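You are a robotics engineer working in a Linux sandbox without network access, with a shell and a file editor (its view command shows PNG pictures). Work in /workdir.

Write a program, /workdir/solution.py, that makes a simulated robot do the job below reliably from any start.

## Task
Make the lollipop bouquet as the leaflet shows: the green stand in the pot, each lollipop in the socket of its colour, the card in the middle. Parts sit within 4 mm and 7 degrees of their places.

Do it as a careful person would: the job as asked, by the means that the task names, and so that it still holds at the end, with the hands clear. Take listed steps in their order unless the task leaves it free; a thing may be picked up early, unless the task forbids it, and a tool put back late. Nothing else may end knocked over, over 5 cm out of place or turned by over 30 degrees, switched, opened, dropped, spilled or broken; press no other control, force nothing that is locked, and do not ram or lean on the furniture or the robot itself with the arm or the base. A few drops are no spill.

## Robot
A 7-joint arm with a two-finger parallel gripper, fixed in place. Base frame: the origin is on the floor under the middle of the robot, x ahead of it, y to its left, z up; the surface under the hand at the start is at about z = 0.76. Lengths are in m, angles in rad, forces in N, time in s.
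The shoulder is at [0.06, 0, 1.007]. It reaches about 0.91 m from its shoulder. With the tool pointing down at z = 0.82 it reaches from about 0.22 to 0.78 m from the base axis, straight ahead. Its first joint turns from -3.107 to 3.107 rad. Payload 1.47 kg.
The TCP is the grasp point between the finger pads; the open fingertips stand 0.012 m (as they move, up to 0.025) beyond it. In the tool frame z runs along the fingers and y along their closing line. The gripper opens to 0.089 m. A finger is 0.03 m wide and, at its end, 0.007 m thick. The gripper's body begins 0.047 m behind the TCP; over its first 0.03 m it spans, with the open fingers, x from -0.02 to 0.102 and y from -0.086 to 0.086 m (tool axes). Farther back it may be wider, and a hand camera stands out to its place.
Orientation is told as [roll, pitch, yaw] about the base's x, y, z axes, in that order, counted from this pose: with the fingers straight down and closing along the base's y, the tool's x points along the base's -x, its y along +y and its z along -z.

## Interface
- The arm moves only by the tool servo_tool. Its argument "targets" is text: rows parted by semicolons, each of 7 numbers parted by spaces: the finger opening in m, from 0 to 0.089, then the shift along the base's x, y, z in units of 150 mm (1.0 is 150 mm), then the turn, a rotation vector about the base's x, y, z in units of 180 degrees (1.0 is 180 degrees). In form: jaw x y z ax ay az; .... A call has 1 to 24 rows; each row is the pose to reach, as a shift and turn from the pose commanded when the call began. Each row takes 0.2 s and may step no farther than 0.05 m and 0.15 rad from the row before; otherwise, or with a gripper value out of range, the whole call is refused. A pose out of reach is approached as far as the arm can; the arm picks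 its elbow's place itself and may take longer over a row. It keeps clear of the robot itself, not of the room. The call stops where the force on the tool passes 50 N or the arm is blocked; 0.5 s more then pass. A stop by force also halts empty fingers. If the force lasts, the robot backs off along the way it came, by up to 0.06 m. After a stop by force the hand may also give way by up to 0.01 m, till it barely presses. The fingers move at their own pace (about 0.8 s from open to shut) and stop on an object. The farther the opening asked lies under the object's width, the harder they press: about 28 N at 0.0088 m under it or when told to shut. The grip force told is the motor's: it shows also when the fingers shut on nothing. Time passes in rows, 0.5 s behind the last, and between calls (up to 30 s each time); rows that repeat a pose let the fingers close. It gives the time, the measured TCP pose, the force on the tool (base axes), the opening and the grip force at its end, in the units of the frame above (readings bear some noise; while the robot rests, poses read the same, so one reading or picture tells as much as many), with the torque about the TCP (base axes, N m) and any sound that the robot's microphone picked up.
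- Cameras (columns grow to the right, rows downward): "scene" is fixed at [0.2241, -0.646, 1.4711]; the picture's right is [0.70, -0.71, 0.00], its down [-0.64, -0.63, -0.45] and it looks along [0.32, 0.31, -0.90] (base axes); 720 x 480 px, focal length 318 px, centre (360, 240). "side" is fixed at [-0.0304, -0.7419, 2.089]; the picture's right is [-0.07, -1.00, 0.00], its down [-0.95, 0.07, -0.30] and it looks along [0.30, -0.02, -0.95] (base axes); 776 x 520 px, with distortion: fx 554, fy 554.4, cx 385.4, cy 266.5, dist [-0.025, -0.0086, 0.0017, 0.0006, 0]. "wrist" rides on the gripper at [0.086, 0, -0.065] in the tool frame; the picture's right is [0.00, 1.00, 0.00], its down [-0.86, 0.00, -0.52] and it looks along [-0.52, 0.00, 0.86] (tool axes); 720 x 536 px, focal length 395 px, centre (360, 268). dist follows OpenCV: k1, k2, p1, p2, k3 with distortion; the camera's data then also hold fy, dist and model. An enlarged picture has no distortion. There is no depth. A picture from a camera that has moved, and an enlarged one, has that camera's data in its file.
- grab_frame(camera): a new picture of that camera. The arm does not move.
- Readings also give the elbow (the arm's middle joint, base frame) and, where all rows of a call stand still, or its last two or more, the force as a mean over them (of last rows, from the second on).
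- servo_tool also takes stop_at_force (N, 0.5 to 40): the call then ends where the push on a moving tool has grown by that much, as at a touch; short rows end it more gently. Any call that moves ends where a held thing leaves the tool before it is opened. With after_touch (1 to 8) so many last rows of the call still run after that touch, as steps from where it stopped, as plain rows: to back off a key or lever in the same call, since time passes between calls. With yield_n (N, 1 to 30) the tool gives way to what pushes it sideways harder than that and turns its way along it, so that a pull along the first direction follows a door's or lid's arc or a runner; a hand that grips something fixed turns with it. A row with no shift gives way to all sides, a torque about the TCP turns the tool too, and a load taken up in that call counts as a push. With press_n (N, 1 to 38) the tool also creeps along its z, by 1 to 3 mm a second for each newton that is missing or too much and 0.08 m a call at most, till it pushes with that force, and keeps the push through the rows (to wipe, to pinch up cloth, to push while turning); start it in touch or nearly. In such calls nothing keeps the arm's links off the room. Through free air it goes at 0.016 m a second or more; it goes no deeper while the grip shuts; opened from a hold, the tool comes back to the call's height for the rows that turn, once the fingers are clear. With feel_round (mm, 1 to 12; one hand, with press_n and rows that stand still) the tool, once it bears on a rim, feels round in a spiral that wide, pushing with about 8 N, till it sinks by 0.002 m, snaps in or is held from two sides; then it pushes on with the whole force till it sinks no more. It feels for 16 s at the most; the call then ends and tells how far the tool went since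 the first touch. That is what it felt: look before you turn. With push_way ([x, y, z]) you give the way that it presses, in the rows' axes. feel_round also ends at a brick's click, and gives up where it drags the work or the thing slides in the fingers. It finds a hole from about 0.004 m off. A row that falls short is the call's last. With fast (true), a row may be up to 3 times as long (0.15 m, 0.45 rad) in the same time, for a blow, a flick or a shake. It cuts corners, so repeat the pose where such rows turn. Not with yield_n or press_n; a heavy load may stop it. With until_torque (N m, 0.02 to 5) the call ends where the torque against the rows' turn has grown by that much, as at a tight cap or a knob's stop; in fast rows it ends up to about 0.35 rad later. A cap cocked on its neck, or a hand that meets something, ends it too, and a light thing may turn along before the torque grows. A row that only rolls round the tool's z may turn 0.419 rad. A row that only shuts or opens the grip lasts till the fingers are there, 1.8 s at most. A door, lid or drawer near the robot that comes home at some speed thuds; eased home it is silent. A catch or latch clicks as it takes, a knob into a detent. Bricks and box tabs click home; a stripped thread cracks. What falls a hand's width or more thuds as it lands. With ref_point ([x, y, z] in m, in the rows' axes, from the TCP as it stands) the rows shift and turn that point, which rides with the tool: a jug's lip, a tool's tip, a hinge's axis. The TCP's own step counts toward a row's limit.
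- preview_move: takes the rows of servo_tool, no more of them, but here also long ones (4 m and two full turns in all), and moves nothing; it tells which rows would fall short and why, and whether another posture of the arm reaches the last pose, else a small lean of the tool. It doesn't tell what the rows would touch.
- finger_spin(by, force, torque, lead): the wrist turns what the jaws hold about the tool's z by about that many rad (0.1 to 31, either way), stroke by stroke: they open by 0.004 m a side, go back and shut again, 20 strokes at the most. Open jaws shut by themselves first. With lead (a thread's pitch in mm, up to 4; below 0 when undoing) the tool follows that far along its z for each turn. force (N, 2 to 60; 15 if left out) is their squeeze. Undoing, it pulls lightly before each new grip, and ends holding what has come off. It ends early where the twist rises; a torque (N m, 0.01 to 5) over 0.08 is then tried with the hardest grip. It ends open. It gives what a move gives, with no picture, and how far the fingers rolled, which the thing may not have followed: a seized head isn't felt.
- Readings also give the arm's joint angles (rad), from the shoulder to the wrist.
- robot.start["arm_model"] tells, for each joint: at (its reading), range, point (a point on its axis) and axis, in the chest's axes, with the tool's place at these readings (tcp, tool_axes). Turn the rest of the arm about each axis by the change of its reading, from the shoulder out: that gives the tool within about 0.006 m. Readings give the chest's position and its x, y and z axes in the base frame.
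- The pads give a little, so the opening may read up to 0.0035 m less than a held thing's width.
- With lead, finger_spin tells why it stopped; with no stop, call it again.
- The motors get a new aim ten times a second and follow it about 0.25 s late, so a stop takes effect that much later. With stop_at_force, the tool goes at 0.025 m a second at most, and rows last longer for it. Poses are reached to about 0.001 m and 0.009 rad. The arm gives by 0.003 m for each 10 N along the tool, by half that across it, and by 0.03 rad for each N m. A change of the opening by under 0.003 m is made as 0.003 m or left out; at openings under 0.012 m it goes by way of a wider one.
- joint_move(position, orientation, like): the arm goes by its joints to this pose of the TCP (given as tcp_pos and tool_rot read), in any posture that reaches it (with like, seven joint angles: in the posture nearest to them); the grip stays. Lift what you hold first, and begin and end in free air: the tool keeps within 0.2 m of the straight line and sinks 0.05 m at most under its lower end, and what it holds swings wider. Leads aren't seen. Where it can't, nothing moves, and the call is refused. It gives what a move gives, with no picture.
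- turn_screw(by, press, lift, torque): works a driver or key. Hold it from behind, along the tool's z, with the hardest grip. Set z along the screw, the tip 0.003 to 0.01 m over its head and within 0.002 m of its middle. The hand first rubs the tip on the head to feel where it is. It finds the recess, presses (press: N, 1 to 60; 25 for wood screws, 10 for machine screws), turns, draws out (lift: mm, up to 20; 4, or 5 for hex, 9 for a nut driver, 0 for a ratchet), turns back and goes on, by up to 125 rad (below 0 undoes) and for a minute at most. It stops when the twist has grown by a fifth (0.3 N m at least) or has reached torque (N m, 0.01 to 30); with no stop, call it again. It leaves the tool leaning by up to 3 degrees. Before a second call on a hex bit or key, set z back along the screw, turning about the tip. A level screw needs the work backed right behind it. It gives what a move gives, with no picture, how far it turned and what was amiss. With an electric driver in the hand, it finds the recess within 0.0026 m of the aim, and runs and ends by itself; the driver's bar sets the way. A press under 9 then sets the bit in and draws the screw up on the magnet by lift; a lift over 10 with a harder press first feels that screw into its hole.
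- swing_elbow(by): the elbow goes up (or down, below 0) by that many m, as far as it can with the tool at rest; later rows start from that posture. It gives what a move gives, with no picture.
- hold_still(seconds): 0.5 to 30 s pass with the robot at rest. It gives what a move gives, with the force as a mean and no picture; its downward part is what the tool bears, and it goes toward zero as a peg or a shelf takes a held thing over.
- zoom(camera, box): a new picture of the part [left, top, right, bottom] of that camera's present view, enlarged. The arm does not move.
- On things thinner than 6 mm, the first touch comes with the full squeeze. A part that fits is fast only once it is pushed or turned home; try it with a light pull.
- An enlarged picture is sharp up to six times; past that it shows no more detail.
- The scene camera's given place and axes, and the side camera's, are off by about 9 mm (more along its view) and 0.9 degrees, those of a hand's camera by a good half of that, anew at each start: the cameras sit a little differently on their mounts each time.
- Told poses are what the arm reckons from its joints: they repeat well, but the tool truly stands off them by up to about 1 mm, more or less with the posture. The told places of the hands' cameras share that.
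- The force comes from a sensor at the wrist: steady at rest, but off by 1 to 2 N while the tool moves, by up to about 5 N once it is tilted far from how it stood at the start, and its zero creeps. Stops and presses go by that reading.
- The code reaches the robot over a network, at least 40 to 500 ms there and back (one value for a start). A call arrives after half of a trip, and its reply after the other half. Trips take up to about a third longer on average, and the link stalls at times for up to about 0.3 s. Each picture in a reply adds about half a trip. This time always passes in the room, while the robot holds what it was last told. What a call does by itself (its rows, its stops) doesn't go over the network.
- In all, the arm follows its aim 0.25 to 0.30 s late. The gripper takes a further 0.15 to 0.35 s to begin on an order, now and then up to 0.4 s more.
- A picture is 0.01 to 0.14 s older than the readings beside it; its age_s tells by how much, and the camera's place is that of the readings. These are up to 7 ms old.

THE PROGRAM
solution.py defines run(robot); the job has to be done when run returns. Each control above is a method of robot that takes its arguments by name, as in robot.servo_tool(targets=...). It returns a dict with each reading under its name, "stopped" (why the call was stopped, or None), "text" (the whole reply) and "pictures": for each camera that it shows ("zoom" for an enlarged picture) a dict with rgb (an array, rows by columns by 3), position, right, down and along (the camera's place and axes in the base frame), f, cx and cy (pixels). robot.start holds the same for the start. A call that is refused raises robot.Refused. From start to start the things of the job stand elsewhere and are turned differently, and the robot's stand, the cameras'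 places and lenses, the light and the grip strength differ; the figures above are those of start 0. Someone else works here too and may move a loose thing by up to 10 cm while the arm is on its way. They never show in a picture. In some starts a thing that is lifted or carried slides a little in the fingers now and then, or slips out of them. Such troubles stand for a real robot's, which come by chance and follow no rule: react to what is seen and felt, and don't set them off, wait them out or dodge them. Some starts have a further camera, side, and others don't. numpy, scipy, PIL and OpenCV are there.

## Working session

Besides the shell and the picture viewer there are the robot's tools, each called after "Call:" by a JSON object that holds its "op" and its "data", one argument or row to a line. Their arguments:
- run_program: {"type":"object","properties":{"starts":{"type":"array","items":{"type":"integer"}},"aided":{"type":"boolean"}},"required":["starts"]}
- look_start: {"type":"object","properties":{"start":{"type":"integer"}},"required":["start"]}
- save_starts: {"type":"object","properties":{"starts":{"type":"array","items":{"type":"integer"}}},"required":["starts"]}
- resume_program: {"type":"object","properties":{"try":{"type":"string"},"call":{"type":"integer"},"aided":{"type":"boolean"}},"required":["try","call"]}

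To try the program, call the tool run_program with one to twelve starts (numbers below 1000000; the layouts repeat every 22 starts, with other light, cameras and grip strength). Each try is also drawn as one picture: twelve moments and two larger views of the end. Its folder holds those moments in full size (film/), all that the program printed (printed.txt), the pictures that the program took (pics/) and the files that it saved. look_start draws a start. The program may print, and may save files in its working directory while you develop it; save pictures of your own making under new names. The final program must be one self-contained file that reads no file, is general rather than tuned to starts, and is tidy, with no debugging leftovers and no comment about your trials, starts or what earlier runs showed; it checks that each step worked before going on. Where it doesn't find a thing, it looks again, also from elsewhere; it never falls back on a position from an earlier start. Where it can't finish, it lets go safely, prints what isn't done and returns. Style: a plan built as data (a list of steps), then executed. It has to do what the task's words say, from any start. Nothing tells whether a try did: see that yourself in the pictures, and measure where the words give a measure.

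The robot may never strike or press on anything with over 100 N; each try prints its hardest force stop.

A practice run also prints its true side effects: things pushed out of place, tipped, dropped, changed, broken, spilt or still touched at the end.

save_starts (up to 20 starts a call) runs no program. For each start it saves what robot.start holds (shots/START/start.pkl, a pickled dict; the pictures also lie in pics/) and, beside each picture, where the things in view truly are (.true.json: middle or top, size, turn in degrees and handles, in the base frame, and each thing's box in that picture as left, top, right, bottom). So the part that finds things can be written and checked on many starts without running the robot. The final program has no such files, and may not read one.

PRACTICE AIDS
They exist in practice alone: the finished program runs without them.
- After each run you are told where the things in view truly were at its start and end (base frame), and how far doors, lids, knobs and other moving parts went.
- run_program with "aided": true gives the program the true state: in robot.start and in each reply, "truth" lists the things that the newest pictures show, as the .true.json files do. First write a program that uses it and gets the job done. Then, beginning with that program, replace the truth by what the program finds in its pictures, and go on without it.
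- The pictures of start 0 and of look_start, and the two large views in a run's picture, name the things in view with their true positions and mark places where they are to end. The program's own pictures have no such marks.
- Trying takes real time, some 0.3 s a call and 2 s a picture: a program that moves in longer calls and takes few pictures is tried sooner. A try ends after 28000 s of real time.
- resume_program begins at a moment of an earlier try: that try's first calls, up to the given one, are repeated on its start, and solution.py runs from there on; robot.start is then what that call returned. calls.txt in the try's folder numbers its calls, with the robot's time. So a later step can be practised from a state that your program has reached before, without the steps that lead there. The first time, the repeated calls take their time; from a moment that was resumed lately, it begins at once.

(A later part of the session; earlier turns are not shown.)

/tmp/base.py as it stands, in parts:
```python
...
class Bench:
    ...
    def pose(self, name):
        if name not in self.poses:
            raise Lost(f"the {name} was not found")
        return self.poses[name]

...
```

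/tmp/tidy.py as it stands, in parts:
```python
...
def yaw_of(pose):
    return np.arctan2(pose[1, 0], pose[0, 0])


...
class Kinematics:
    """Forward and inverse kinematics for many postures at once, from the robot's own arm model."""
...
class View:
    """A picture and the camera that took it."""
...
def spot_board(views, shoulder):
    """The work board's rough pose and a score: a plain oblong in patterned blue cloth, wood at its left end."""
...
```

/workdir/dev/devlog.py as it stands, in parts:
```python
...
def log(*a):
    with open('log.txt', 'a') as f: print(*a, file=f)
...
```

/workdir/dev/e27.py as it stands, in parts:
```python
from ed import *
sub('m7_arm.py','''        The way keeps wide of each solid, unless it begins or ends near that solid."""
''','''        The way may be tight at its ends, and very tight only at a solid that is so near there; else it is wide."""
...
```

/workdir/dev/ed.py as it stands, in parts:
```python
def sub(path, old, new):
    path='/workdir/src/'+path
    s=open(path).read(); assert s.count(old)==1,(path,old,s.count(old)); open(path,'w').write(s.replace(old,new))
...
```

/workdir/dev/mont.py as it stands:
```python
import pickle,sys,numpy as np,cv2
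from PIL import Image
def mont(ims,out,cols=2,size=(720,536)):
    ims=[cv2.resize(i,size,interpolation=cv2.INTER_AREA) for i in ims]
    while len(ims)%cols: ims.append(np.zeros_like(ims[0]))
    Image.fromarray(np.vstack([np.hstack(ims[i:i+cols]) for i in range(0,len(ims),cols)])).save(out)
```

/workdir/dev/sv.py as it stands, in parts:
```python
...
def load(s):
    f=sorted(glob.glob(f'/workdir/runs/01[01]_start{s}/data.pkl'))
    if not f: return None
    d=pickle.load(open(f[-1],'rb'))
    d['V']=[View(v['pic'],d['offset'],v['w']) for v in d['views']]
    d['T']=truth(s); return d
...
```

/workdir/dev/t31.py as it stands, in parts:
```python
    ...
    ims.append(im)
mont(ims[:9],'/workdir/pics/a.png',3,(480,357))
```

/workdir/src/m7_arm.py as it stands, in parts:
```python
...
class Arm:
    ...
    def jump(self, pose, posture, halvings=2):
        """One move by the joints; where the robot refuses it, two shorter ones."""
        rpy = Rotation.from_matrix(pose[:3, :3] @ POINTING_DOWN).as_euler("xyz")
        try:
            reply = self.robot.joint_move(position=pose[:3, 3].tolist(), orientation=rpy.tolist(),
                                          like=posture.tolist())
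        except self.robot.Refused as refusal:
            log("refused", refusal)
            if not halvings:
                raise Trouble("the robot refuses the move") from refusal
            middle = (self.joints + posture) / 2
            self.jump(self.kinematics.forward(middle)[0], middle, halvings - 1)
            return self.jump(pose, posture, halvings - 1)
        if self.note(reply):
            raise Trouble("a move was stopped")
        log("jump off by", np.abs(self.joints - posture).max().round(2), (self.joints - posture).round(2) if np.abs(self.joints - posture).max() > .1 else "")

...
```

```bash
cd /workdir; cat src/m6_find*; cat src/m4_view*
```

```text
# ---------------------------------------------------------------- finding things

def spot_board(views, shoulder):
    """The work board's rough pose and a score: a plain oblong in patterned blue cloth, wood at its left end."""
    cell, cells = 0.008, 300
    steps = (np.arange(cells) - cells // 2) * cell
    plane = grid(steps, steps, [BOARD_TOP]).reshape(cells, cells, 3)
    total, weight = np.zeros((cells, cells, 2)), np.full((cells, cells, 1), 1e-3)
    for view in views:
        red, _, blue = np.moveaxis(cv2.GaussianBlur(view.smooth, (0, 0), 1.5) + 4, -1, 0)
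        blueness = (blue - red) / (blue + red)
        clues = np.dstack([2 * ramp(blueness, 0.08, 0.25) - 1, ramp(-blueness, 0.12, 0.25)])
        pixels = view.project(plane)
        shown = (view.shows(pixels) & (view.scale(plane) < 2000))[..., None]
        total += sample(clues, pixels) * shown
        weight += shown
    cloth, wood = np.moveaxis(total / weight, -1, 0).astype(np.float32)
    patch = grid(steps[105:196], steps[105:196], [0]).reshape(91, 91, 3)
    best = -1, None
    for yaw in np.radians(np.arange(0, 360, 2.0)):
        spots = patch @ spin(yaw * Z)
        beyond = (np.abs(spots[..., :2]) - BOARD.half[:2]).max(-1)
        masks = [(beyond > 0) & (beyond < 0.035), (beyond < 0) & (beyond > -0.035), beyond < 0,
                 HOLDER.gap(spots + [0.19, 0, 0.01]) < 0]
        ring, edge, inside, holder = (np.float32(mask / mask.sum()) for mask in masks)
        score = (cv2.filter2D(cloth, -1, ring - (edge + inside) / 2) + cv2.filter2D(wood, -1, holder - inside)) / 3
        score[(plane - shoulder) @ heading(yaw + np.pi / 2) < 0.1] = -1
        if score.max() > best[0]:
            best = score.max(), upright(plane.reshape(-1, 3)[score.argmax()], yaw)
    return best


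def calibrate(views, board, kinematics):
    """How the hand camera sits off its told place, the errors of the joints' readings, and the board's fit.

    The fingers fix the camera's place in the hand; the board's rim, seen from many sides, fixes the rest."""
    blend = copy.copy(views[0])
    blend.smooth = np.mean([view.smooth for view in views], 0)

    def fingers(mount):
        return Sight(blend, lambda v: inverse(NOMINAL_MOUNT @ mount @ twist(v)), finger_edges(blend.opening))

    def rim(view):
        def place(v):
            camera = kinematics.drift(view.joints, errors + v[12:]) @ view.told @ mount @ twist(v)
            return inverse(camera) @ board @ twist(v[6:])
        return Sight(view, place, visible_marks(MODELS["board"], view, board))

    def refit_board(spread):
        for view in views:
            view.correct(kinematics.drift(view.joints, errors), mount)
        return fit(MODELS["board"], views, board, spread)

    mount = twist(match(lambda _: [fingers(np.eye(4))], [0.005, 0.005, 0.008, 0.005, 0.005, 0.005]).values)
    errors = np.zeros(7)
    board = refit_board([0.02, 0.02, 0, 0, 0, 0.03]).pose
    spread = np.r_[[0.001] * 3, 0.005, 0.005, 0.003, 0.002, 0.002, 0, 0, 0, 0.003, 0, [0.002] * 5, 0]
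    for _ in range(3):
        values = match(lambda _: [fingers(mount), *map(rim, views)], spread).values
        mount, board, errors = mount @ twist(values), board @ twist(values[6:]), errors + values[12:]
    return mount, errors, refit_board([0.001, 0.001, 0.001, 0, 0, 0.002])


def white_balance(views, board):
    """Gains that make the board a plain middle grey."""
    points = put(board, grid(span(-0.28, 0.28, 0.01), span(-0.13, 0.13, 0.01), [0]))
    seen = [sample(view.smooth, view.project(points))[view.shows(view.project(points))] for view in views]
    return np.float32(152 / np.median(np.vstack(seen), 0))


def tint_score(model, views, poses):
    """How well those of the model's spots that are in view show their tints, at each pose."""
    scores, weights = [], []
    for tint, spots in model.spots:
        value, count = tint_at(views, tint, put(poses, spots))
        scores.append(value.mean(-1))
        weights.append((count > 0).mean(-1))
    return np.sum(scores, 0) / np.maximum(np.sum(weights, 0), 0.3 * len(weights))


def stick_score(views, heads, ways):
    """How well a white stick shows that leaves each head each way."""
    points = heads[..., None, :] + np.linspace(0.036, STICK - 0.005, 12)[:, None] * ways[..., None, :]

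    def ridge(view):
        aside = 0.005 * unit(np.cross(points - view.eye, ways[..., None, :]))
        left, middle, right = (sample(view.whiteness, view.project(points + side * aside)) for side in (-1, 0, 1))
        return ramp((middle - np.maximum(left, right)) / (middle + 20), 0.02, 0.2) * ramp(middle, 70, 170)

    return mean_over(views, points, ridge)[0].mean(-1)


# A rough pose, how far it may be off, and how likely it is beforehand.
Guess = namedtuple("Guess", "pose spread trust", defaults=[0.88])


class Finder:
    """Finds a thing anywhere on the table in some views, given the poses of the other things known so far."""

    def __init__(self, views, poses):
        self.views, self.poses, self.others = views, poses, solids_of(poses)
        self.ground = [*solids_of(poses, FLOOR), GIFTS_CORE.at(poses["gifts"])]

    def patches(self, tint, shape, heights, yaws, count, alike=()):
        """The poses, best first, where a patch of this tint and shape stands out in the planes at these heights.

        Patches that show only on the leaflet, the gifts or the things named as alike do not count."""
        cell = 0.004
        xs, ys = np.arange(-0.66, 0.45, cell), np.arange(-0.23, 0.30, cell)
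        places = put(self.poses["board"], grid(xs, ys, heights)).reshape(len(xs), len(ys), len(heights), 3)
        reach = int(norm(shape.half[:2]) / cell) + 3
        offsets = cell * grid(*[np.arange(-reach, reach + 1)] * 2, [0]).reshape(2 * reach + 1, -1, 3)
        kernels = []
        for yaw in yaws:
            gaps = Solid(shape.kind, upright((0, 0, 0), yaw), shape.half * [1, 1, 9]).gap(offsets)
            inside, around = gaps < 0, (gaps > 0.002) & (gaps < 0.012)
            kernels.append(np.float32(inside / inside.sum() - 0.6 * around / around.sum()))

        def prominence(views):
            amount, witnesses = tint_at(views, tint, places)
            amount = np.float32(amount * (witnesses + 1) / (witnesses + 2))
            return np.array([cv2.filter2D(amount, -1, kernel).reshape(amount.shape) for kernel in kernels])

        known = solids_of(self.poses, ["gifts", "leaflet", *alike])
        scores = np.minimum(prominence(self.views), 3 * prominence([view.without(known) for view in self.views]))
        score, turn = scores.max(0), scores.argmax(0)
        for _ in range(count):
            best = np.unravel_index(score.argmax(), score.shape)
            if score[best] < 0.08:
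                return
            yield upright(places[best], yaw_of(self.poses["board"]) + yaws[turn[best]])
            score[norm((places - places[best])[..., :2]) < max(0.022, shape.half[1])] = 0

    def block(self, tint, shape, height, turn, alike=()):
        for top in self.patches(tint, shape, [height], np.arange(0, turn, np.pi / 16), 3, alike):
            yield Guess(shifted(top, -height * Z), (0.005, 0.005, 0.001, 0, 0, 0.1))

    def pot(self):
        if "stand" in self.poses:
            stand = self.poses["stand"]
            yield Guess(upright(stand[:3, 3] - POT_FLOOR * Z, yaw_of(stand)), SPREADS["pot"])
        yield from self.block("pink", POT[0], POT_RIM, np.pi / 2)

    def tumbled(self, name, place, reach, stations):
        """The pose that shows a thing's tints best, with its axis between two stations within reach of the place."""
        def poses(rows):
            axes = spin(rows[:, 3:6])
            return frame(place + rows[:, :3] - rows[:, 6:] * axes[:, :, 2], axes)

        bounds = np.transpose([(-reach, reach)] * 3 + [(-np.pi, np.pi)] * 3 + [stations])
        return poses(climb(lambda rows: tint_score(MODELS[name], self.views, poses(rows)), *bounds, 10000))[0]

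    def stand(self):
        tops = list(self.patches("green", PLATE, [0.006, 0.030, 0.056], [0, 0.4, 0.8, 1.2], 3))
        for top in tops:
            shifts = grid(*[span(-0.016, 0.016, 0.004)] * 2, [-0.006])
            poses = np.array([upright(top[:3, 3] + shift, yaw) for shift in shifts for yaw in span(0, 6.2, 0.1)])
            best = tint_score(MODELS["stand"], self.views, poses).argmax()
            yield Guess(poses[best], (0.004, 0.004, 0.005, 0.03, 0.03, 0.08))
        for top in tops:
            pose = self.tumbled("stand", top[:3, 3], 0.04, (0.0, 0.03))
            yield Guess(pose, (0.004, 0.004, 0.004, 0.08, 0.08, 0.08), 0.8)

    def card(self):
        places = []
        if "card holder" in self.poses:
            top = self.poses["card holder"] @ along((0, 0, CARD_STICK + 0.005), -Z, X)
            places.append(top @ upright((0, 0, 0), np.pi * (top[:3, 1] @ self.poses["board"][:3, 1] > 0)))
        if "stand" in self.poses:
            places += [self.poses["stand"] @ POST @ frame((depth - CARD_STICK) * Z) for depth in (POST_DEPTH, 0.035)]
        turns = [upright((0, 0, 0), yaw) for yaw in (0, 0.5, -0.5, 1, -1, 1.5)]
        for turn, place in itertools.product(turns, places):
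            yield Guess(place @ turn, (0.003, 0.003, 0.004, 0.02, 0.02, 0.15), 0.98)
        alike = "holder", "card holder", *COLOURS
        for spot in self.patches("wood", ball((0, 0, 0), 0.003), span(-0.006, 0.17, 0.008), [0], 6, alike):
            pose = self.tumbled("card", spot[:3, 3], 0.012, (DISC, CARD_STICK))
            for turn, place in itertools.product(turns, (pose, pose @ frame((DISC + CARD_STICK) * Z, spin(np.pi * Y)))):
                yield Guess(place @ turn, (0.004, 0.004, 0.004, 0.04, 0.04, 0.15), 0.8)

    def lollipop(self, colour):
        ways = heading(*grid(span(0, 6.25, 0.03), span(-1.47, 1.47, 0.07)).T)
        heights = [0.006, 0.015, 0.027, 0.045, 0.065, 0.085, 0.11, 0.135, 0.16]
        guesses = []
        for top in self.patches(colour, LOLLIPOP[0], heights, [0], 4):
            head = fit(BARE_HEAD, self.views, top, [0.003, 0.003, 0.007, 0, 0, 0], self.others).pose[:3, 3]
            some = ways[np.min([solid.gap(head + STICK * ways) for solid in self.ground], 0) > -0.02]
            if not len(some):
                continue
            score = stick_score(self.views, head, some) + 0.4 * tint_at(self.views, colour, head + 0.024 * some)[0]
            for _ in range(2):
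                way = some[score.argmax()]
                guess = along(head, way, Z)
                guesses.append((score.max() * tint_score(MODELS[colour], self.views, guess), guess))
                score[some @ way > 0.94] = 0
        log("  guesses", sorted([round(float(g[0]), 2) for g in guesses])[::-1])
        for score, guess in sorted(guesses, key=lambda guess: -guess[0])[:3]:
            if score > 0.15:
                yield Guess(guess, (0.005, 0.003, 0.003, 0.04, 0.07, 0))

    def find(self, name, likely):
        """The thing's pose, or None. Fits start at the likely poses, then wherever the views suggest it."""
        search = {"holder": self.block("wood", HOLDER, 0.030, np.pi),
                  "card holder": self.block("wood", CARD_HOLDER, 0.030, np.pi, alike=["holder"]),
                  "pot": self.pot(), "stand": self.stand(), "card": self.card()}.get(name, self.lollipop(name))
        near = [Guess(pose, SPREADS[name], 1.0) for pose in likely]
        farther = [Guess(pose, 4 * np.array(SPREADS[name]), 0.95) for pose in likely[:1]]
        model, best, least = MODELS[name], None, 0.42
        for guess in itertools.chain(near, farther, search):
            if least > 0.8 * guess.trust:
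                break
            found = fit(model, self.views, guess.pose, guess.spread, self.others)
            tint = max(tint_score(model, [view], found.pose) for view in self.views)
            merit = guess.trust * found.support * np.sqrt(min(1, found.marks / 90)) * min(1, tint / 0.5)
            log("  find", name, round(found.support, 2), found.marks, round(float(tint), 2))
            if merit > least and clearance(found.pose, beads_of(model.bulk, 0.02), self.ground)[0] > -0.006:
                best, least = found.pose, merit
            if least > 0.7:
                break
        return best


# ---------------------------------------------------------------- pictures

NOMINAL_MOUNT = along(CAMERA_AT, CAMERA_LOOKS, Y)

# Hue and its leeway in degrees, least and most saturation and least brightness, with the board balanced to plain grey.
Tint = namedtuple("Tint", "hue leeway least most darkest", defaults=[2.0, 0.11])
TINTS = {"red": Tint(1, 10, 0.45), "orange": Tint(26, 9, 0.57), "yellow": Tint(48, 10, 0.48),
         "green": Tint(132, 26, 0.20), "blue": Tint(214.5, 6, 0.47), "purple": Tint(270, 17, 0.33),
         "pink": Tint(329, 21, 0.13, 0.56), "wood": Tint(34, 12, 0.25, 0.60), "white": Tint(0, 200, -1, 0.2, 0.69)}


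class View:
    """A picture and the camera that took it."""

    def __init__(self, picture, offset=0.0, opening=None, joints=None):
        axes = np.array([picture[name] for name in ("right", "down", "along")]).T
        self.told = frame(np.array(picture["position"]) - offset, Rotation.from_matrix(axes).as_matrix())
        self.correct(np.eye(4), np.eye(4))
        self.rgb = picture["rgb"]
        self.gain = np.ones(3, np.float32)
        self.focal = picture["f"]
        self.centre = np.array([picture["cx"], picture["cy"]]) - 0.5
        self.size = np.array(self.rgb.shape[1::-1])
        self.opening, self.joints, self.load = opening, joints, NO_LOAD
        self.tints = {}

    def correct(self, drift, mount):
        """Takes in how the hand stands off its told pose, and the camera off its told place in the hand."""
        self.pose, self.tool = drift @ self.told @ mount, drift @ self.told @ inverse(NOMINAL_MOUNT)

    def in_hand(self):
        """The same view, told in the tool's frame."""
        view = copy.copy(self)
        view.pose, view.tool = inverse(self.tool) @ self.pose, np.eye(4)
        return view

    @property
    def eye(self):
        return self.pose[:3, 3]

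    @cached_property
    def smooth(self):
        return cv2.GaussianBlur(self.rgb.astype(np.float32), (0, 0), 0.8)

    @cached_property
    def whiteness(self):
        return (self.smooth * self.gain).min(-1)

    def tint(self, name):
        """How well each pixel has this tint, from 0 to 1."""
        if name not in self.tints:
            hue, saturation, value = cv2.split(cv2.cvtColor(self.smooth * self.gain / 255, cv2.COLOR_RGB2HSV))
            middle, leeway, least, most, darkest = TINTS[name]
            glare = ramp(self.smooth.max(-1), 232, 252) * (leeway < 15)
            off = np.abs((hue - middle + 180) % 360 - 180) - 5 * glare
            saturation += 0.1 * glare
            self.tints[name] = np.float32(ramp(leeway - off, -1.5, 1.5) * ramp(value - darkest, -0.03, 0.03)
                                          * ramp(np.minimum(saturation - least, most - saturation), -0.04, 0.04))
        return self.tints[name]

    def outside(self, solids):
        """1 where none of the boxes round these solids stands in the picture, else 0."""
        mask = np.ones(self.rgb.shape[:2], np.uint8)
        for solid in solids:
            seen = local(self.pose, Solid("box", solid.pose, solid.half).beads(0.08)[:, :3])
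            pixels = self.pixels(seen[seen[:, 2] > 0.01])
            if len(pixels):
                cv2.fillConvexPoly(mask, cv2.convexHull(pixels.round().astype(np.int32)), 0)
        return mask

    def without(self, solids):
        """The same view, blind where these solids stand."""
        view = copy.copy(self)
        view.smooth, view.unblocked = self.smooth, self.unblocked * cv2.erode(self.outside(solids), np.ones((9, 9)))
        return view

    @cached_property
    def unblocked(self):
        """1 where neither the fingers nor their load stand in the picture, else 0."""
        mask = self.outside([solid.at(self.tool) for solid in finger_solids(self.opening)] if self.opening else [])
        centres = put(self.tool, self.load[:, :3])
        for pixel, radius in zip(self.project(centres), (self.load[:, 3] + 0.007) * self.scale(centres)):
            if radius < 500:
                cv2.circle(mask, pixel.round().astype(int).tolist(), int(radius), 0, -1)
        return cv2.erode(mask, np.ones((7, 7))).astype(np.float32)

    def pixels(self, seen):
        """Where points of the camera's own frame lie in the picture."""
        return seen[..., :2] / np.maximum(seen[..., 2:], 1e-3) * self.focal + self.centre

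    def project(self, points):
        return self.pixels(local(self.pose, points))

    def scale(self, points):
        """Pixels for each metre at these points."""
        return self.focal / np.maximum(local(self.pose, points)[..., 2], 1e-3)

    def contains(self, pixels):
        return ((pixels > 3) & (pixels < self.size - 4)).all(-1)

    def shows(self, pixels):
        return self.contains(pixels) & (sample(self.unblocked, pixels) > 0.5)


def sample(image, pixels):
    """The image's values at these pixels, interpolated."""
    flat = np.asarray(pixels, np.float32).reshape(-1, 2)
    count = len(flat)
    flat = np.pad(flat, ((0, 256 - count % 256), (0, 0))).reshape(-1, 256, 2)
    values = cv2.remap(image, np.clip(flat, -9, 9000), None, cv2.INTER_LINEAR, borderMode=cv2.BORDER_REPLICATE)
    return values.reshape(-1, *image.shape[2:])[:count].reshape(np.shape(pixels)[:-1] + image.shape[2:])


def ramp(value, low, high):
    return np.clip((value - low) / (high - low), 0, 1)


def mean_over(views, points, value):
    """The mean of value(view) at each point over the views that show it, and how many views do."""
    total = count = 0
    for view in views:
        shown = view.shows(view.project(points))
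        total, count = total + value(view) * shown, count + shown
    return total / np.maximum(count, 1), count


def tint_at(views, tint, points):
    return mean_over(views, points, lambda view: sample(view.tint(tint), view.project(points)))
```

Call:
{"op": "save_starts", "data": {
  "starts": [12,13,14,15,16,17,18,19,20,21]
}}

```text
shots/12: start.pkl, pics/000_scene.true.json, pics/000_wrist.true.json, pics/000_side.true.json
shots/13: start.pkl, pics/000_scene.true.json, pics/000_wrist.true.json, pics/000_side.true.json
shots/14: start.pkl, pics/000_scene.true.json, pics/000_wrist.true.json, pics/000_side.true.json
shots/15: start.pkl, pics/000_scene.true.json, pics/000_wrist.true.json, pics/000_side.true.json
shots/16: start.pkl, pics/000_scene.true.json, pics/000_wrist.true.json, pics/000_side.true.json
shots/17: start.pkl, pics/000_scene.true.json, pics/000_wrist.true.json, pics/000_side.true.json
shots/18: start.pkl, pics/000_scene.true.json, pics/000_wrist.true.json, pics/000_side.true.json
shots/19: start.pkl, pics/000_scene.true.json, pics/000_wrist.true.json, pics/000_side.true.json
shots/20: start.pkl, pics/000_scene.true.json, pics/000_wrist.true.json, pics/000_side.true.json
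shots/21: start.pkl, pics/000_scene.true.json, pics/000_wrist.true.json, pics/000_side.true.json
```

```bash
cd /workdir; cat dev/lib.py; cat dev/mk.sh; cat dev/devlog.py; ls runs/032_start12 runs/032_start16 runs/032_start20; cat runs/032_start12/printed.txt; cat runs/032_start16/printed.txt; cat runs/032_start20/printed.txt
```

```text
import glob,pickle,time,sys,os,json
sys.path.insert(0,'/workdir/dev')
from mont import mont
for _f in sorted(glob.glob('/workdir/src/m*.py')): exec(compile(open(_f).read(),_f,'exec'))
np.set_printoptions(precision=4,suppress=True,linewidth=170)
VERBOSE=[0]
def log(*a):
    if VERBOSE[0]: print(*a)
#!/bin/sh
cd /workdir; cat src/m*.py dev/devlog.py > solution.py; python3 -m py_compile solution.py && python3 -m pyflakes solution.py 2>/dev/null; rm -rf __pycache__


import pickle, time, traceback
_VIEWS = []
def log(*a):
    with open('log.txt', 'a') as f: print(*a, file=f)
def log_view(view, bench):
    _VIEWS.append(dict(told=view.told, pose=view.pose, opening=view.opening, gain=view.gain, poses=dict(bench.poses), joints=bench.arm.joints, offset=bench.arm.offset, mount=bench.arm.mount, errors=bench.arm.errors, load=bench.arm.load))
    log('  picture', len(_VIEWS) - 1)
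    pickle.dump(_VIEWS, open('views.pkl', 'wb'))
def log_seat(bench, name, berth):
    if name in bench.poses and berth.host in bench.poses:
        pose, seats = bench.poses[name], bench.poses[berth.host] @ berth.seats
        k = norm(turn_between(seats[:, :3, :3], pose[:3, :3])).argmin(); rel = inverse(seats[k]) @ pose
        log('  seat', name, ((put(rel, TIPS[name] / 2) - TIPS[name] / 2) * 1e3).round(1), np.degrees(turn_between(np.eye(3), rel[:3, :3])).round(1))
np.set_printoptions(precision=3, suppress=True, linewidth=170)
runs/032_start12:
calls.txt
film
film.png
pics
printed.txt
solution.py

runs/032_start16:
film
film.png
pics
printed.txt
solution.py

runs/032_start20:
calls.txt
film
film.png
pics
printed.txt
solution.py
Trouble with the card in the middle: the card does not go in.
Trouble with the card in the middle: the robot refuses the move.
Trouble while looking around: the robot refuses the move.
Trouble with the card facing the red lollipop: the robot refuses the move.
Trouble while looking around: the robot refuses the move.
Trouble with the card facing the red lollipop: the robot refuses the move.
Trouble while looking around: the robot refuses the move.
Trouble with the card facing the red lollipop: the robot refuses the move.
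Trouble while looking around: the robot refuses the move.
Trouble with the card facing the red lollipop: the robot refuses the move.
Trouble while looking around: the robot refuses the move.
Trouble with the card facing the red lollipop: the robot refuses the move.
Trouble while looking around: the robot refuses the move.
Trouble with the card facing the red lollipop: the robot refuses the move.
Trouble while looking around: the robot refuses the move.
Trouble with the card facing the red lollipop: the robot refuses the move.
Trouble while looking around: the robot refuses the move.
Trouble with the card facing the red lollipop: the robot refuses the move.
Trouble while looking around: the robot refuses the move.
Trouble with the card facing the red lollipop: the robot refuses the move.
Trouble while looking around: the robot refuses the move.
Trouble with the card facing the red lollipop: the robot refuses the move.
Trouble while looking around: the robot refuses the move.
Trouble with the card facing the red lollipop: the robot refuses the move.
Trouble while looking around: the robot refuses the move.
Trouble with the card facing the red lollipop: the robot refuses the move.
Trouble while looking around: the robot refuses the move.
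Not done: the card facing the red lollipop.
Stopped: there is no place to look from.
Not done: the green stand in the pot; the red lollipop in its socket; the yellow lollipop in its socket; the blue lollipop in its socket; the orange lollipop in its socket; the purple lollipop in its socket; the card in the middle; the card facing the red lollipop.
Trouble with the green stand in the pot: the stand left the fingers.
Trouble with the red lollipop in its socket: a move was stopped.
Trouble while looking around: the red lollipop was not found.
Trouble with the red lollipop in its socket: the red lollipop was not found.
Trouble while looking around: the red lollipop was not found.
Trouble with the red lollipop in its socket: the red lollipop was not found.
Trouble while looking around: the red lollipop was not found.
Trouble with the red lollipop in its socket: the red lollipop was not found.
Trouble while looking around: the red lollipop was not found.
Not done: the red lollipop in its socket; the card in the middle; the card facing the red lollipop.
```

View /workdir/shots/16/pics/000_scene.png

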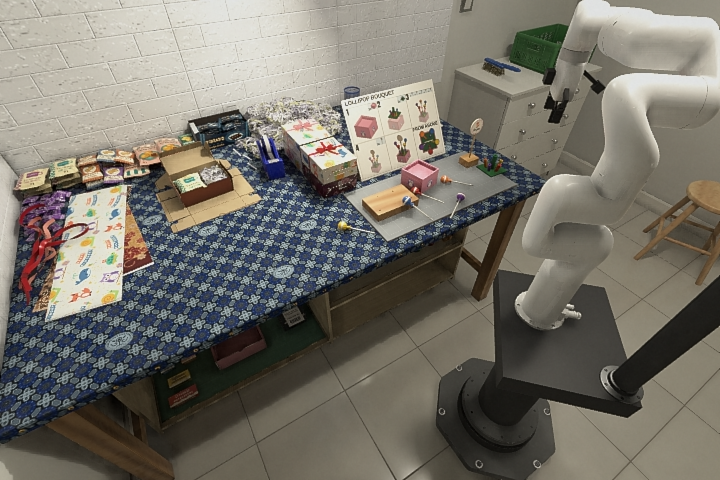

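```bash
cd /workdir; cat shots/16/pics/000_scene.true.json | head -c 1500; echo; cat > dev/s1.py <<'E'
import sys; sys.path.insert(0,'/workdir/dev')
from lib import *
import lib
def truth(s):
    for cam in ('scene','side','wrist'):
        f=f'/workdir/shots/{s}/pics/000_{cam}.true.json'
        if os.path.exists(f):
            t=json.load(open(f))
            t=t if isinstance(t,list) else t.get('things',t)
            for x in t:
                if 'board' in x['name']: return x
for s in sorted(map(int,os.listdir('/workdir/shots'))):
    st=pickle.load(open(f'/workdir/shots/{s}/start.pkl','rb'))
    k=Kinematics(st)
    seen=[View(p) for p in st['pictures'].values()]
    sc,b=spot_board(seen,k.shoulder)
    print(s,list(st['pictures']),round(float(sc),2),b[:2,3].round(3),round(np.degrees(yaw_of(b))),truth(s), k.shoulder.round(3))
E
python3 dev/s1.py
```

```text
{"time_s": 0.0, "things": [{"name": "pink flower pot", "centre": [0.453, -0.479, 0.802], "size": [0.098, 0.098, 0.066], "yaw": 149.0, "tilt": 0, "foot_top_z": [0.769, 0.835], "box": [401, 159, 439, 193]}, {"name": "green stand", "centre": [0.18, -0.646, 0.801], "size": [0.085, 0.085, 0.064], "yaw": -137.0, "tilt": 0, "foot_top_z": [0.769, 0.833], "box": [476, 154, 507, 177]}, {"name": "red lollipop", "centre": [0.411, -0.395, 0.778], "size": [0.031, 0.029, 0.127], "yaw": 82.0, "tilt": 84, "foot_top_z": [0.751, 0.806], "box": [411, 187, 444, 203]}, {"name": "yellow lollipop", "centre": [0.618, -0.173, 0.769], "size": [0.031, 0.029, 0.127], "yaw": 73.0, "tilt": 84, "foot_top_z": [0.743, 0.795], "box": [338, 222, 375, 234]}, {"name": "blue lollipop", "centre": [0.434, -0.293, 0.795], "size": [0.031, 0.029, 0.127], "yaw": -92.0, "tilt": 68, "foot_top_z": [0.752, 0.838], "box": [402, 196, 433, 221]}, {"name": "orange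 lollipop", "centre": [0.311, -0.51, 0.778], "size": [0.031, 0.029, 0.127], "yaw": 92.0, "tilt": 84, "foot_top_z": [0.757, 0.8], "box": [440, 176, 474, 186]}, {"name": "purple lollipop", "centre": [0.305, -0.367, 0.776], "size": [0.031, 0.029, 0.127], "yaw": -14.0, "tilt": 81, "foot_top_z": [0.752, 0.801], "box": [450, 193, 465, 219]}, {"name": "round greeting card", "centre": [0.273, -0.67, 0.867], "size": [0.06, 0.006, 0.185], "yaw": -135.0, "tilt": 1, "foot_top_z": [0.774, 0.959], "box": [469, 119, 483, 158]}, {"name": "card holder", "centre": [0.272, -0.668, 0.784]
0 ['scene', 'wrist', 'side'] 0.55 [ 0.392 -0.52 ] -136 {'name': 'grey work board', 'centre': [0.4, -0.527, 0.764], 'size': [0.6, 0.29, 0.009], 'yaw': -135.0, 'tilt': 0, 'foot_top_z': [0.76, 0.769], 'box': [300, 188, 451, 447]} [0.06  0.    1.007]
1 ['scene', 'wrist', 'side'] 0.42 [ 0.376 -0.552] -136 None [ 0.06  -0.     1.007]
2 ['scene', 'wrist', 'side'] 0.43 [ 0.408 -0.528] -136 {'name': 'grey work board', 'centre': [0.4, -0.527, 0.764], 'size': [0.6, 0.29, 0.009], 'yaw': -135.0, 'tilt': 0, 'foot_top_z': [0.76, 0.769], 'box': [271, 203, 553, 436]} [0.06  0.    1.007]
3 ['scene', 'wrist', 'side'] 0.49 [ 0.36 -0.56] -136 None [ 0.06  -0.     1.007]
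4 ['scene', 'wrist', 'side'] 0.37 [ 0.472 -0.528] -136 None [0.06  0.    1.007]
5 ['scene', 'wrist', 'side'] 0.55 [ 0.32  -0.608] -134 {'name': 'grey work board', 'centre': [0.322, -0.605, 0.764], 'size': [0.6, 0.29, 0.009], 'yaw': -135.0, 'tilt': 0, 'foot_top_z': [0.76, 0.769], 'box': [183, 256, 439, 436]} [0.06  0.    1.007]
6 ['scene', 'wrist', 'side'] 0.5 [ 0.416 -0.504] -134 {'name': 'grey work board', 'centre': [0.41, -0.505, 0.764], 'size': [0.6, 0.29, 0.009], 'yaw': -133.0, 'tilt': 0, 'foot_top_z': [0.76, 0.769], 'box': [247, 99, 517, 320]} [ 0.06  -0.     1.007]
7 ['scene', 'wrist', 'side'] 0.46 [ 0.296 -0.56 ] -136 None [0.06  0.    1.007]
8 ['scene', 'wrist', 'side'] 0.43 [ 0.368 -0.48 ] -136 {'name': 'grey work board', 'centre': [0.364, -0.491, 0.764], 'size': [0.6, 0.29, 0.009], 'yaw': -135.0, 'tilt': 0, 'foot_top_z': [0.76, 0.769], 'box': [238, 233, 556, 444]} [ 0.06  -0.     1.007]
9 ['scene', 'wrist', 'side'] 0.43 [0.52  0.192] -46 {'name': 'grey work board', 'centre': [0.527, 0.187, 0.764], 'size': [0.6, 0.29, 0.009], 'yaw': -45.0, 'tilt': 0, 'foot_top_z': [0.76, 0.769], 'box': [238, 270, 446, 411]} [ 0.06  -0.     1.007]
10 ['scene', 'wrist', 'side'] 0.48 [ 0.408 -0.52 ] -136 {'name': 'grey work board', 'centre': [0.4, -0.527, 0.764], 'size': [0.6, 0.29, 0.009], 'yaw': -135.0, 'tilt': 0, 'foot_top_z': [0.76, 0.769], 'box': [301, 189, 506, 476]} [0.06  0.    1.007]
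11 ['scene', 'wrist', 'side'] 0.42 [ 0.44  -0.488] -136 {'name': 'grey work board', 'centre': [0.435, -0.491, 0.764], 'size': [0.6, 0.29, 0.009], 'yaw': -135.0, 'tilt': 0, 'foot_top_z': [0.76, 0.769], 'box': [211, 158, 494, 471]} [0.06  0.    1.007]
12 ['scene', 'wrist', 'side'] 0.41 [ 0.32  -0.448] -136 None [ 0.06  -0.     1.007]
13 ['scene', 'wrist', 'side'] 0.42 [ 0.44  -0.488] -136 {'name': 'grey work board', 'centre': [0.435, -0.491, 0.764], 'size': [0.6, 0.29, 0.009], 'yaw': -135.0, 'tilt': 0, 'foot_top_z': [0.76, 0.769], 'box': [169, 215, 416, 449]} [0.06  0.    1.007]
14 ['scene', 'wrist', 'side'] 0.53 [ 0.288 -0.56 ] -134 None [ 0.06  -0.     1.007]
15 ['scene', 'wrist', 'side'] 0.46 [ 0.296 -0.488] -136 None [ 0.06  -0.     1.007]
16 ['scene', 'wrist', 'side'] 0.35 [-0.856 -0.904] 104 None [0.06  0.    1.007]
17 ['scene', 'wrist', 'side'] 0.44 [ 0.296 -0.48 ] -136 {'name': 'grey work board', 'centre': [0.294, -0.491, 0.764], 'size': [0.6, 0.29, 0.009], 'yaw': -135.0, 'tilt': 0, 'foot_top_z': [0.76, 0.769], 'box': [159, 267, 554, 480]} [0.06  0.    1.007]
18 ['scene', 'wrist', 'side'] 0.42 [ 0.44  -0.488] -136 None [ 0.06  -0.     1.007]
19 ['scene', 'wrist', 'side'] 0.37 [ 0.336 -0.512] -136 {'name': 'grey work board', 'centre': [0.329, -0.527, 0.764], 'size': [0.6, 0.29, 0.009], 'yaw': -135.0, 'tilt': 0, 'foot_top_z': [0.76, 0.769], 'box': [259, 143, 448, 457]} [0.06  0.    1.007]
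20 ['scene', 'wrist', 'side'] 0.41 [ 0.32 -0.52] -136 {'name': 'grey work board', 'centre': [0.329, -0.527, 0.764], 'size': [0.6, 0.29, 0.009], 'yaw': -135.0, 'tilt': 0, 'foot_top_z': [0.76, 0.769], 'box': [314, 192, 432, 412]} [0.06  0.    1.007]
21 ['scene', 'wrist', 'side'] 0.36 [ 0.328 -0.52 ] -134 {'name': 'grey work board', 'centre': [0.329, -0.527, 0.764], 'size': [0.6, 0.29, 0.009], 'yaw': -135.0, 'tilt': 0, 'foot_top_z': [0.76, 0.769], 'box': [203, 231, 471, 476]} [ 0.06  -0.     1.007]
97 ['scene', 'wrist', 'side'] 0.42 [0.528 0.176] -46 None [ 0.06  -0.     1.007]
```

```bash
cd /workdir; grep -h "^refused" runs/*/log.txt | sed 's/[0-9.]\+/N/g' | sort | uniq -c; grep -c "^refused" runs/0[23]*/log.txt | grep -v ":0"; head -5 runs/032_start12/calls.txt | cut -c1-400; wc -l runs/032_start12/calls.txt; tail -60 runs/032_start12/calls.txt | cut -c1-330
```

```text
     24 refused it found no way there; nothing moved
runs/020_start26/log.txt:1
runs/021_start1/log.txt:1
runs/023_start45/log.txt:3
runs/027_start70/log.txt:1
runs/027_start97/log.txt:3
runs/029_start89/log.txt:3
runs/029_start92/log.txt:1
runs/030_start111/log.txt:3
runs/030_start114/log.txt:1
1 3.2 s joint_move
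2 5.2 s joint_move
3 5.2 s grab_frame
4 7.3 s joint_move
5 7.4 s grab_frame
512 runs/032_start12/calls.txt
453 783.8 s grab_frame
454 784.8 s joint_move
455 786.0 s joint_move
456 786.8 s joint_move
457 786.9 s grab_frame
458 808.3 s joint_move
459 810.4 s joint_move
460 812.4 s joint_move
461 814.4 s joint_move
462 816.5 s joint_move
463 817.4 s joint_move
464 817.4 s grab_frame
465 818.5 s joint_move
466 820.5 s joint_move
467 822.5 s joint_move
468 824.5 s joint_move
469 826.5 s joint_move
470 827.4 s joint_move
471 827.5 s grab_frame
472 828.4 s joint_move
473 830.3 s joint_move
474 831.6 s joint_move
475 833.4 s servo_tool
476 835.3 s joint_move
477 837.0 s joint_move
478 838.8 s servo_tool
479 838.8 s grab_frame
480 841.6 s joint_move
481 841.6 s grab_frame
482 842.8 s joint_move
483 842.9 s grab_frame
484 844.3 s joint_move
485 844.4 s grab_frame
486 847.0 s joint_move
487 848.8 s joint_move
488 848.9 s grab_frame
489 849.8 s joint_move
490 851.0 s joint_move
491 852.0 s joint_move
492 852.1 s grab_frame
493 871.1 s joint_move
494 873.2 s joint_move
495 875.2 s joint_move
496 877.3 s joint_move
497 879.4 s joint_move
498 880.2 s joint_move
499 880.3 s grab_frame
500 881.4 s joint_move
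501 883.4 s joint_move
502 885.3 s joint_move
503 887.3 s joint_move
504 889.4 s joint_move
505 890.3 s joint_move
506 890.3 s grab_frame
507 891.2 s joint_move
508 893.2 s joint_move
509 894.4 s joint_move
510 896.2 s servo_tool
511 902.3 s joint_move
512 903.9 s servo_tool
```

View /workdir/runs/032_start12/film.png

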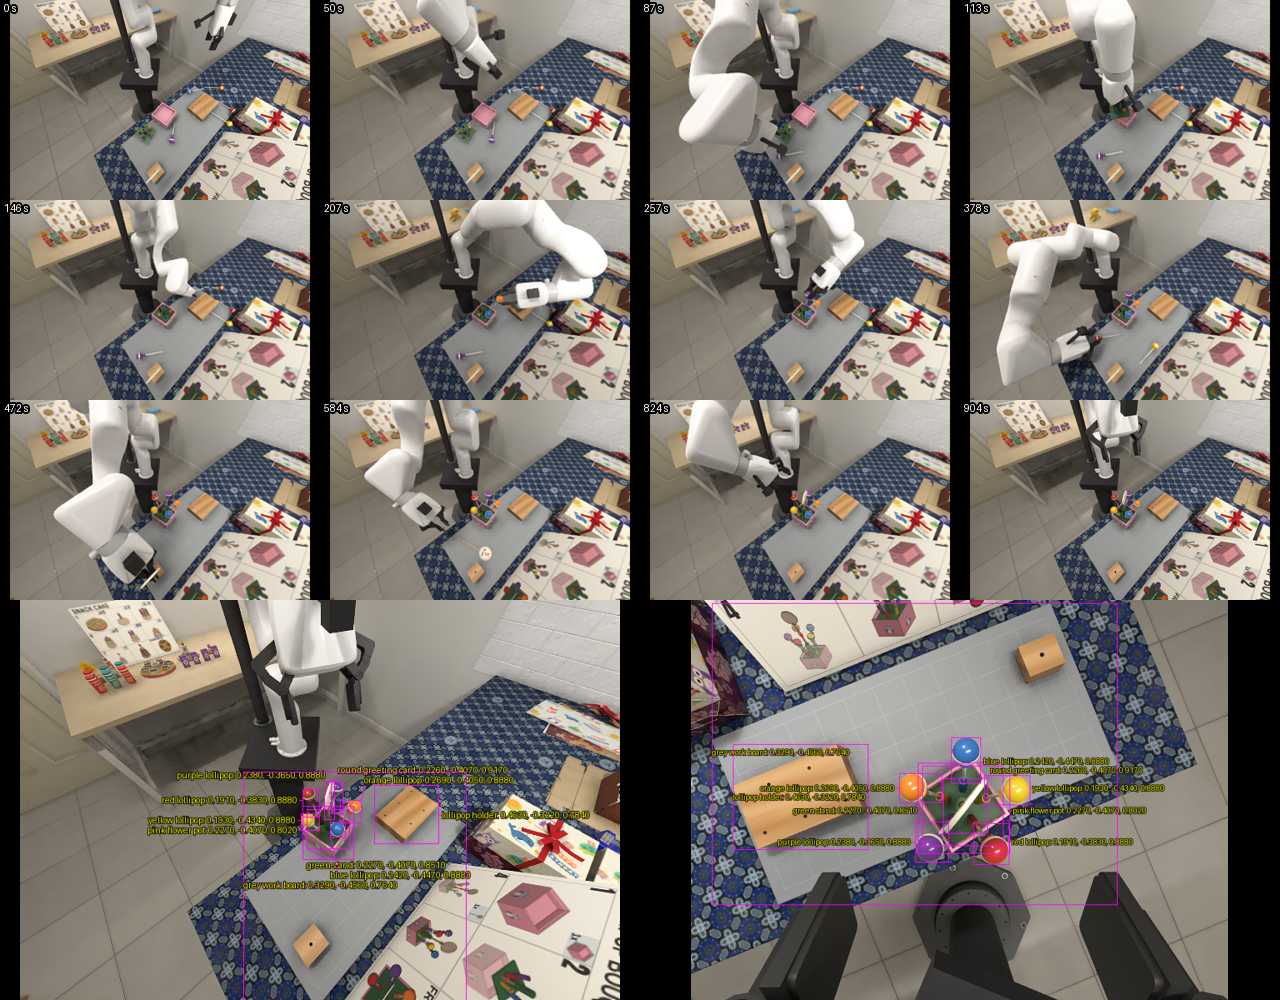

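```bash
cd /workdir/dev; cat > e32.py <<'E'
from ed import *
sub('m7_arm.py','log("refused", refusal)','log("refused", refusal, halvings, self.joints.round(3).tolist(), posture.round(3).tolist(), pose[:3, 3].round(3))')
E
cat ed.py; python3 e32.py; cd ..; sh dev/mk.sh; grep -n "refused" solution.py
```

```text
def sub(path, old, new):
    path='/workdir/src/'+path
    s=open(path).read(); assert s.count(old)==1,(path,old,s.count(old)); open(path,'w').write(s.replace(old,new))
def between(path, a, b, new):
    path='/workdir/src/'+path
    s=open(path).read(); assert s.count(a)==1,(a,s.count(a)); i=s.index(a); j=s.index(b,i) if b else len(s); open(path,'w').write(s[:i]+new+s[j:])
1130:            log("refused", refusal, halvings, self.joints.round(3).tolist(), posture.round(3).tolist(), pose[:3, 3].round(3))
```

View /workdir/runs/032_start20/film.png

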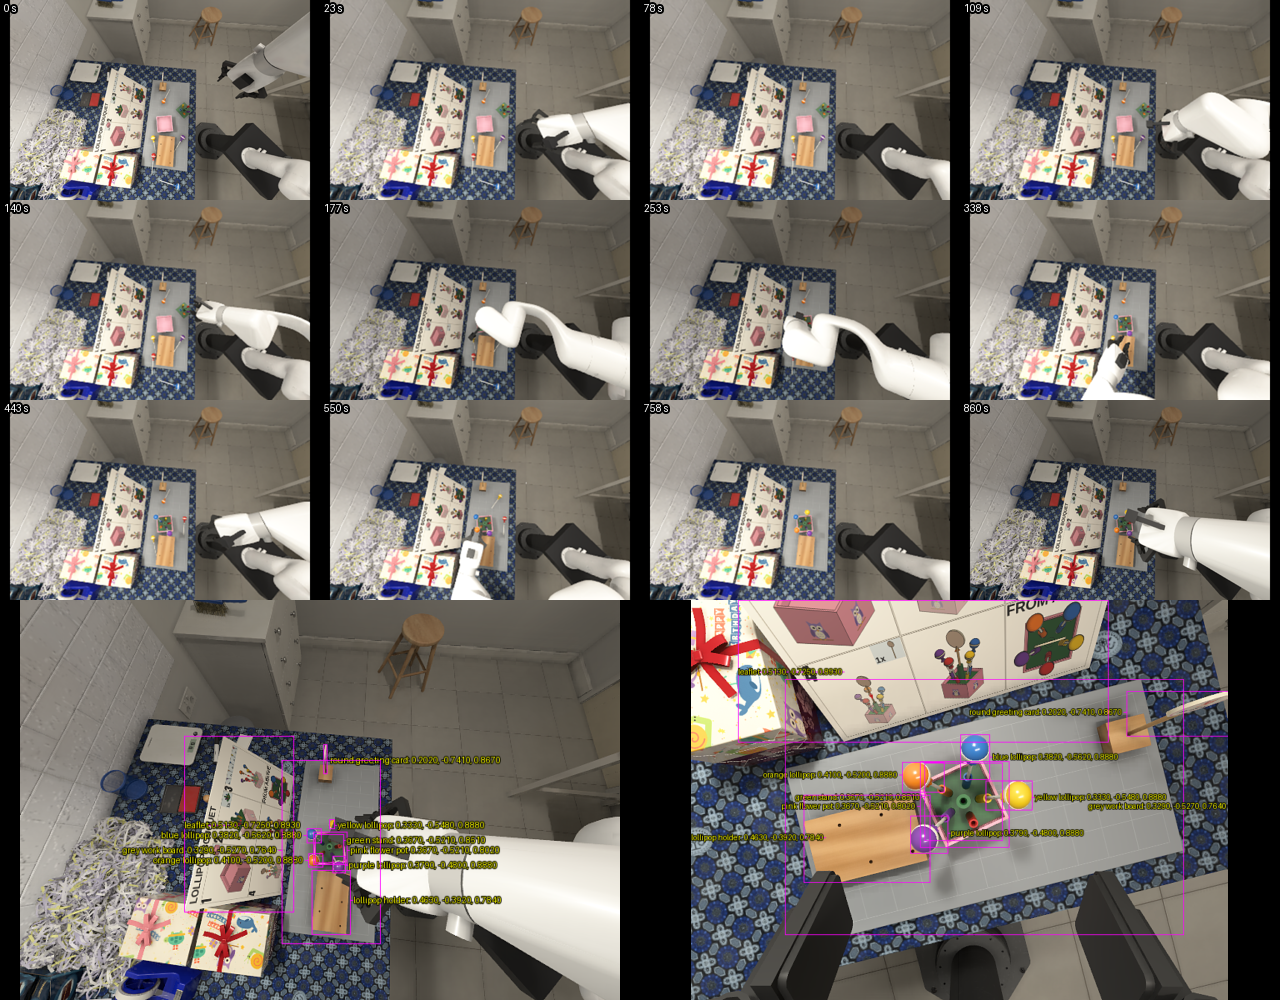

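```bash
cd /workdir; ls runs/032_start20/pics | wc -l; ls runs/032_start20/pics | tail -3; awk '$2>480 && $2<680' runs/032_start20/calls.txt | tr '\n' ';' | sed 's/ s / /g; s/servo_tool/S/g; s/joint_move/J/g; s/grab_frame/G/g'; cat dev/mont.py; ls runs/032_start20/film
```

```text
270
443_wrist.png
445_wrist.json
445_wrist.png
202 482.0 S;203 484.1 S;204 485.7 S;205 489.4 S;206 489.9 G;207 493.9 J;208 496.4 J;209 499.0 J;210 501.5 J;211 503.2 J;212 505.2 S;213 505.7 G;214 509.1 S;215 509.6 G;216 511.5 S;217 515.1 S;218 515.6 G;219 517.7 S;220 522.2 S;221 522.7 G;222 525.2 J;223 527.3 J;224 529.3 J;225 531.3 J;226 533.3 J;227 535.3 J;228 536.9 J;229 537.4 G;230 541.6 S;231 542.1 G;232 544.2 S;233 549.4 S;234 549.9 G;235 552.0 S;236 555.6 S;237 556.1 G;238 559.6 J;239 561.8 J;240 563.9 J;241 566.5 J;242 568.1 S;243 568.6 G;244 572.7 S;245 573.2 G;246 575.1 S;247 578.7 S;248 579.2 G;249 581.5 S;250 585.9 S;251 586.4 G;252 588.5 J;253 590.3 J;254 592.3 J;255 593.5 S;256 595.4 S;257 597.3 J;258 599.5 J;259 601.5 J;260 603.4 J;261 605.2 S;262 605.8 G;263 608.5 J;264 609.0 G;265 611.6 J;266 612.2 G;267 614.1 J;268 614.6 G;269 617.9 J;270 619.8 J;271 620.3 G;272 623.0 J;273 623.5 G;274 630.1 J;275 630.6 G;276 633.1 J;277 633.7 G;278 636.7 J;279 637.1 G;280 640.4 J;281 640.9 G;282 643.1 J;283 643.6 G;284 645.8 J;285 646.3 G;286 648.6 J;287 649.1 G;288 653.7 S;289 656.7 J;290 659.0 J;291 661.0 J;292 661.5 G;293 664.9 S;294 665.4 G;295 667.2 S;296 670.8 S;297 671.3 G;298 673.4 S;299 677.8 S;300 678.3 G;import pickle,sys,numpy as np,cv2
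from PIL import Image
def mont(ims,out,cols=2,size=(720,536)):
    ims=[cv2.resize(i,size,interpolation=cv2.INTER_AREA) for i in ims]
    while len(ims)%cols: ims.append(np.zeros_like(ims[0]))
    Image.fromarray(np.vstack([np.hstack(ims[i:i+cols]) for i in range(0,len(ims),cols)])).save(out)
00_0s.png
01_23s.png
02_78s.png
03_109s.png
04_140s.png
05_177s.png
06_253s.png
07_338s.png
08_443s.png
09_550s.png
10_758s.png
11_860s.png
```

```bash
cd /workdir; cat > dev/pv.py <<'E'
import sys,glob,json; sys.path.insert(0,'/workdir/dev')
from mont import *
run=sys.argv[1]; ims=[]
for k in sys.argv[2:]:
    f=f'/workdir/runs/{run}/pics/{int(k):03d}_wrist.png'
    im=np.array(Image.open(f).convert('RGB')); cv2.putText(im,k,(10,30),0,1,(255,255,0),2); ims.append(im)
mont(ims,'/workdir/pics/a.png',cols=3,size=(480,357))
E
python3 dev/pv.py 032_start20 237 243 248 251 255 262; ls runs/032_start20/pics | sed -n 150,175p | tr '\n' ' '
```

```text
292_wrist.png 303_wrist.json 303_wrist.png 305_wrist.json 305_wrist.png 308_wrist.json 308_wrist.png 310_wrist.json 310_wrist.png 313_wrist.json 313_wrist.png 315_wrist.json 315_wrist.png 317_wrist.json 317_wrist.png 319_wrist.json 319_wrist.png 321_wrist.json 321_wrist.png 323_wrist.json 323_wrist.png 325_wrist.json 325_wrist.png 328_wrist.json 328_wrist.png 330_wrist.json Traceback (most recent call last):
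  File "/workdir/dev/pv.py", line 6, in <module>
    im=np.array(Image.open(f).convert('RGB')); cv2.putText(im,k,(10,30),0,1,(255,255,0),2); ims.append(im)
                ~~~~~~~~~~^^^
    fp = builtins.open(filename, "rb")
FileNotFoundError: [Errno 2] No such file or directory: '/workdir/runs/032_start20/pics/237_wrist.png'
```

```bash
cd /workdir; ls runs/032_start20/pics | grep png | tr '\n' ' ' | sed 's/_wrist.png//g'; echo; grep -c grab_frame runs/032_start20/calls.txt; cat runs/032_start20/pics/292_wrist.json; grep grab_frame runs/032_start20/calls.txt | awk '{printf "%s ",$1}'
```

```text
000_scene.png 000_side.png 000 004 006 009 011 015 018 022 025 029 043 046 048 050 054 057 064 072 076 081 084 087 091 097 099 103 107 115 118 121 125 135 137 141 144 150 152 156 159 163 166 169 172 180 182 186 189 195 200 207 209 211 213 216 218 225 227 230 234 238 243 251 253 256 260 268 270 273 277 283 285 288 292 303 305 308 310 313 315 317 319 321 323 325 328 330 335 337 340 343 349 351 354 357 362 365 367 369 372 374 376 378 380 382 384 386 389 391 393 395 397 400 402 404 406 408 411 413 415 417 419 421 423 425 428 430 432 434 437 439 441 443 445 
132
{"position": [0.2352, -0.4615, 0.9864], "right": [0.6977, -0.7164, -0.0002], "down": [-0.685, -0.667, -0.2931], "along": [0.2099, 0.2046, -0.9561], "f": 395.0, "cx": 360.0, "cy": 268.0, "age_s": 0.023}3 5 7 9 12 14 17 19 22 33 35 37 39 42 44 49 56 59 63 65 68 71 76 78 81 84 91 93 96 99 108 110 113 116 121 123 126 129 133 135 138 141 148 150 153 156 161 166 172 174 176 178 181 183 189 191 194 197 201 206 213 215 218 221 229 231 234 237 243 245 248 251 262 264 266 268 271 273 275 277 279 281 283 285 287 292 294 297 300 305 307 310 313 318 320 322 324 327 329 331 333 335 337 339 341 343 345 347 349 351 354 356 358 360 362 364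 366 368 370 372 374 376 378 381 383 385 387 389 391 393 395 397 
```

```bash
cd /workdir; cat > dev/pv.py <<'E'
import sys,glob,json; sys.path.insert(0,'/workdir/dev')
from mont import *
run=sys.argv[1]; ims=[]
calls=[int(l.split()[0]) for l in open(f'/workdir/runs/{run}/calls.txt') if 'grab_frame' in l]
files=sorted(glob.glob(f'/workdir/runs/{run}/pics/*_wrist.png'),key=lambda f:int(f.split('/')[-1].split('_')[0]))[1:]
for k in sys.argv[2:]:
    f=files[calls.index(int(k))]
    im=np.array(Image.open(f).convert('RGB')); cv2.putText(im,k,(10,30),0,1,(255,255,0),2); ims.append(im)
    print(k,f,json.load(open(f[:-3]+'json'))['position'])
mont(ims,'/workdir/pics/a.png',cols=3,size=(480,357))
E
python3 dev/pv.py 032_start20 229 237 243 248 251 262
```

```text
229 /workdir/runs/032_start20/pics/268_wrist.png [0.5473, -0.4301, 0.9365]
237 /workdir/runs/032_start20/pics/277_wrist.png [0.5466, -0.4158, 0.881]
243 /workdir/runs/032_start20/pics/283_wrist.png [0.2357, -0.4604, 0.9871]
248 /workdir/runs/032_start20/pics/288_wrist.png [0.2353, -0.4616, 0.9069]
251 /workdir/runs/032_start20/pics/292_wrist.png [0.2352, -0.4615, 0.9864]
262 /workdir/runs/032_start20/pics/303_wrist.png [0.5126, -0.1665, 1.1487]
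```

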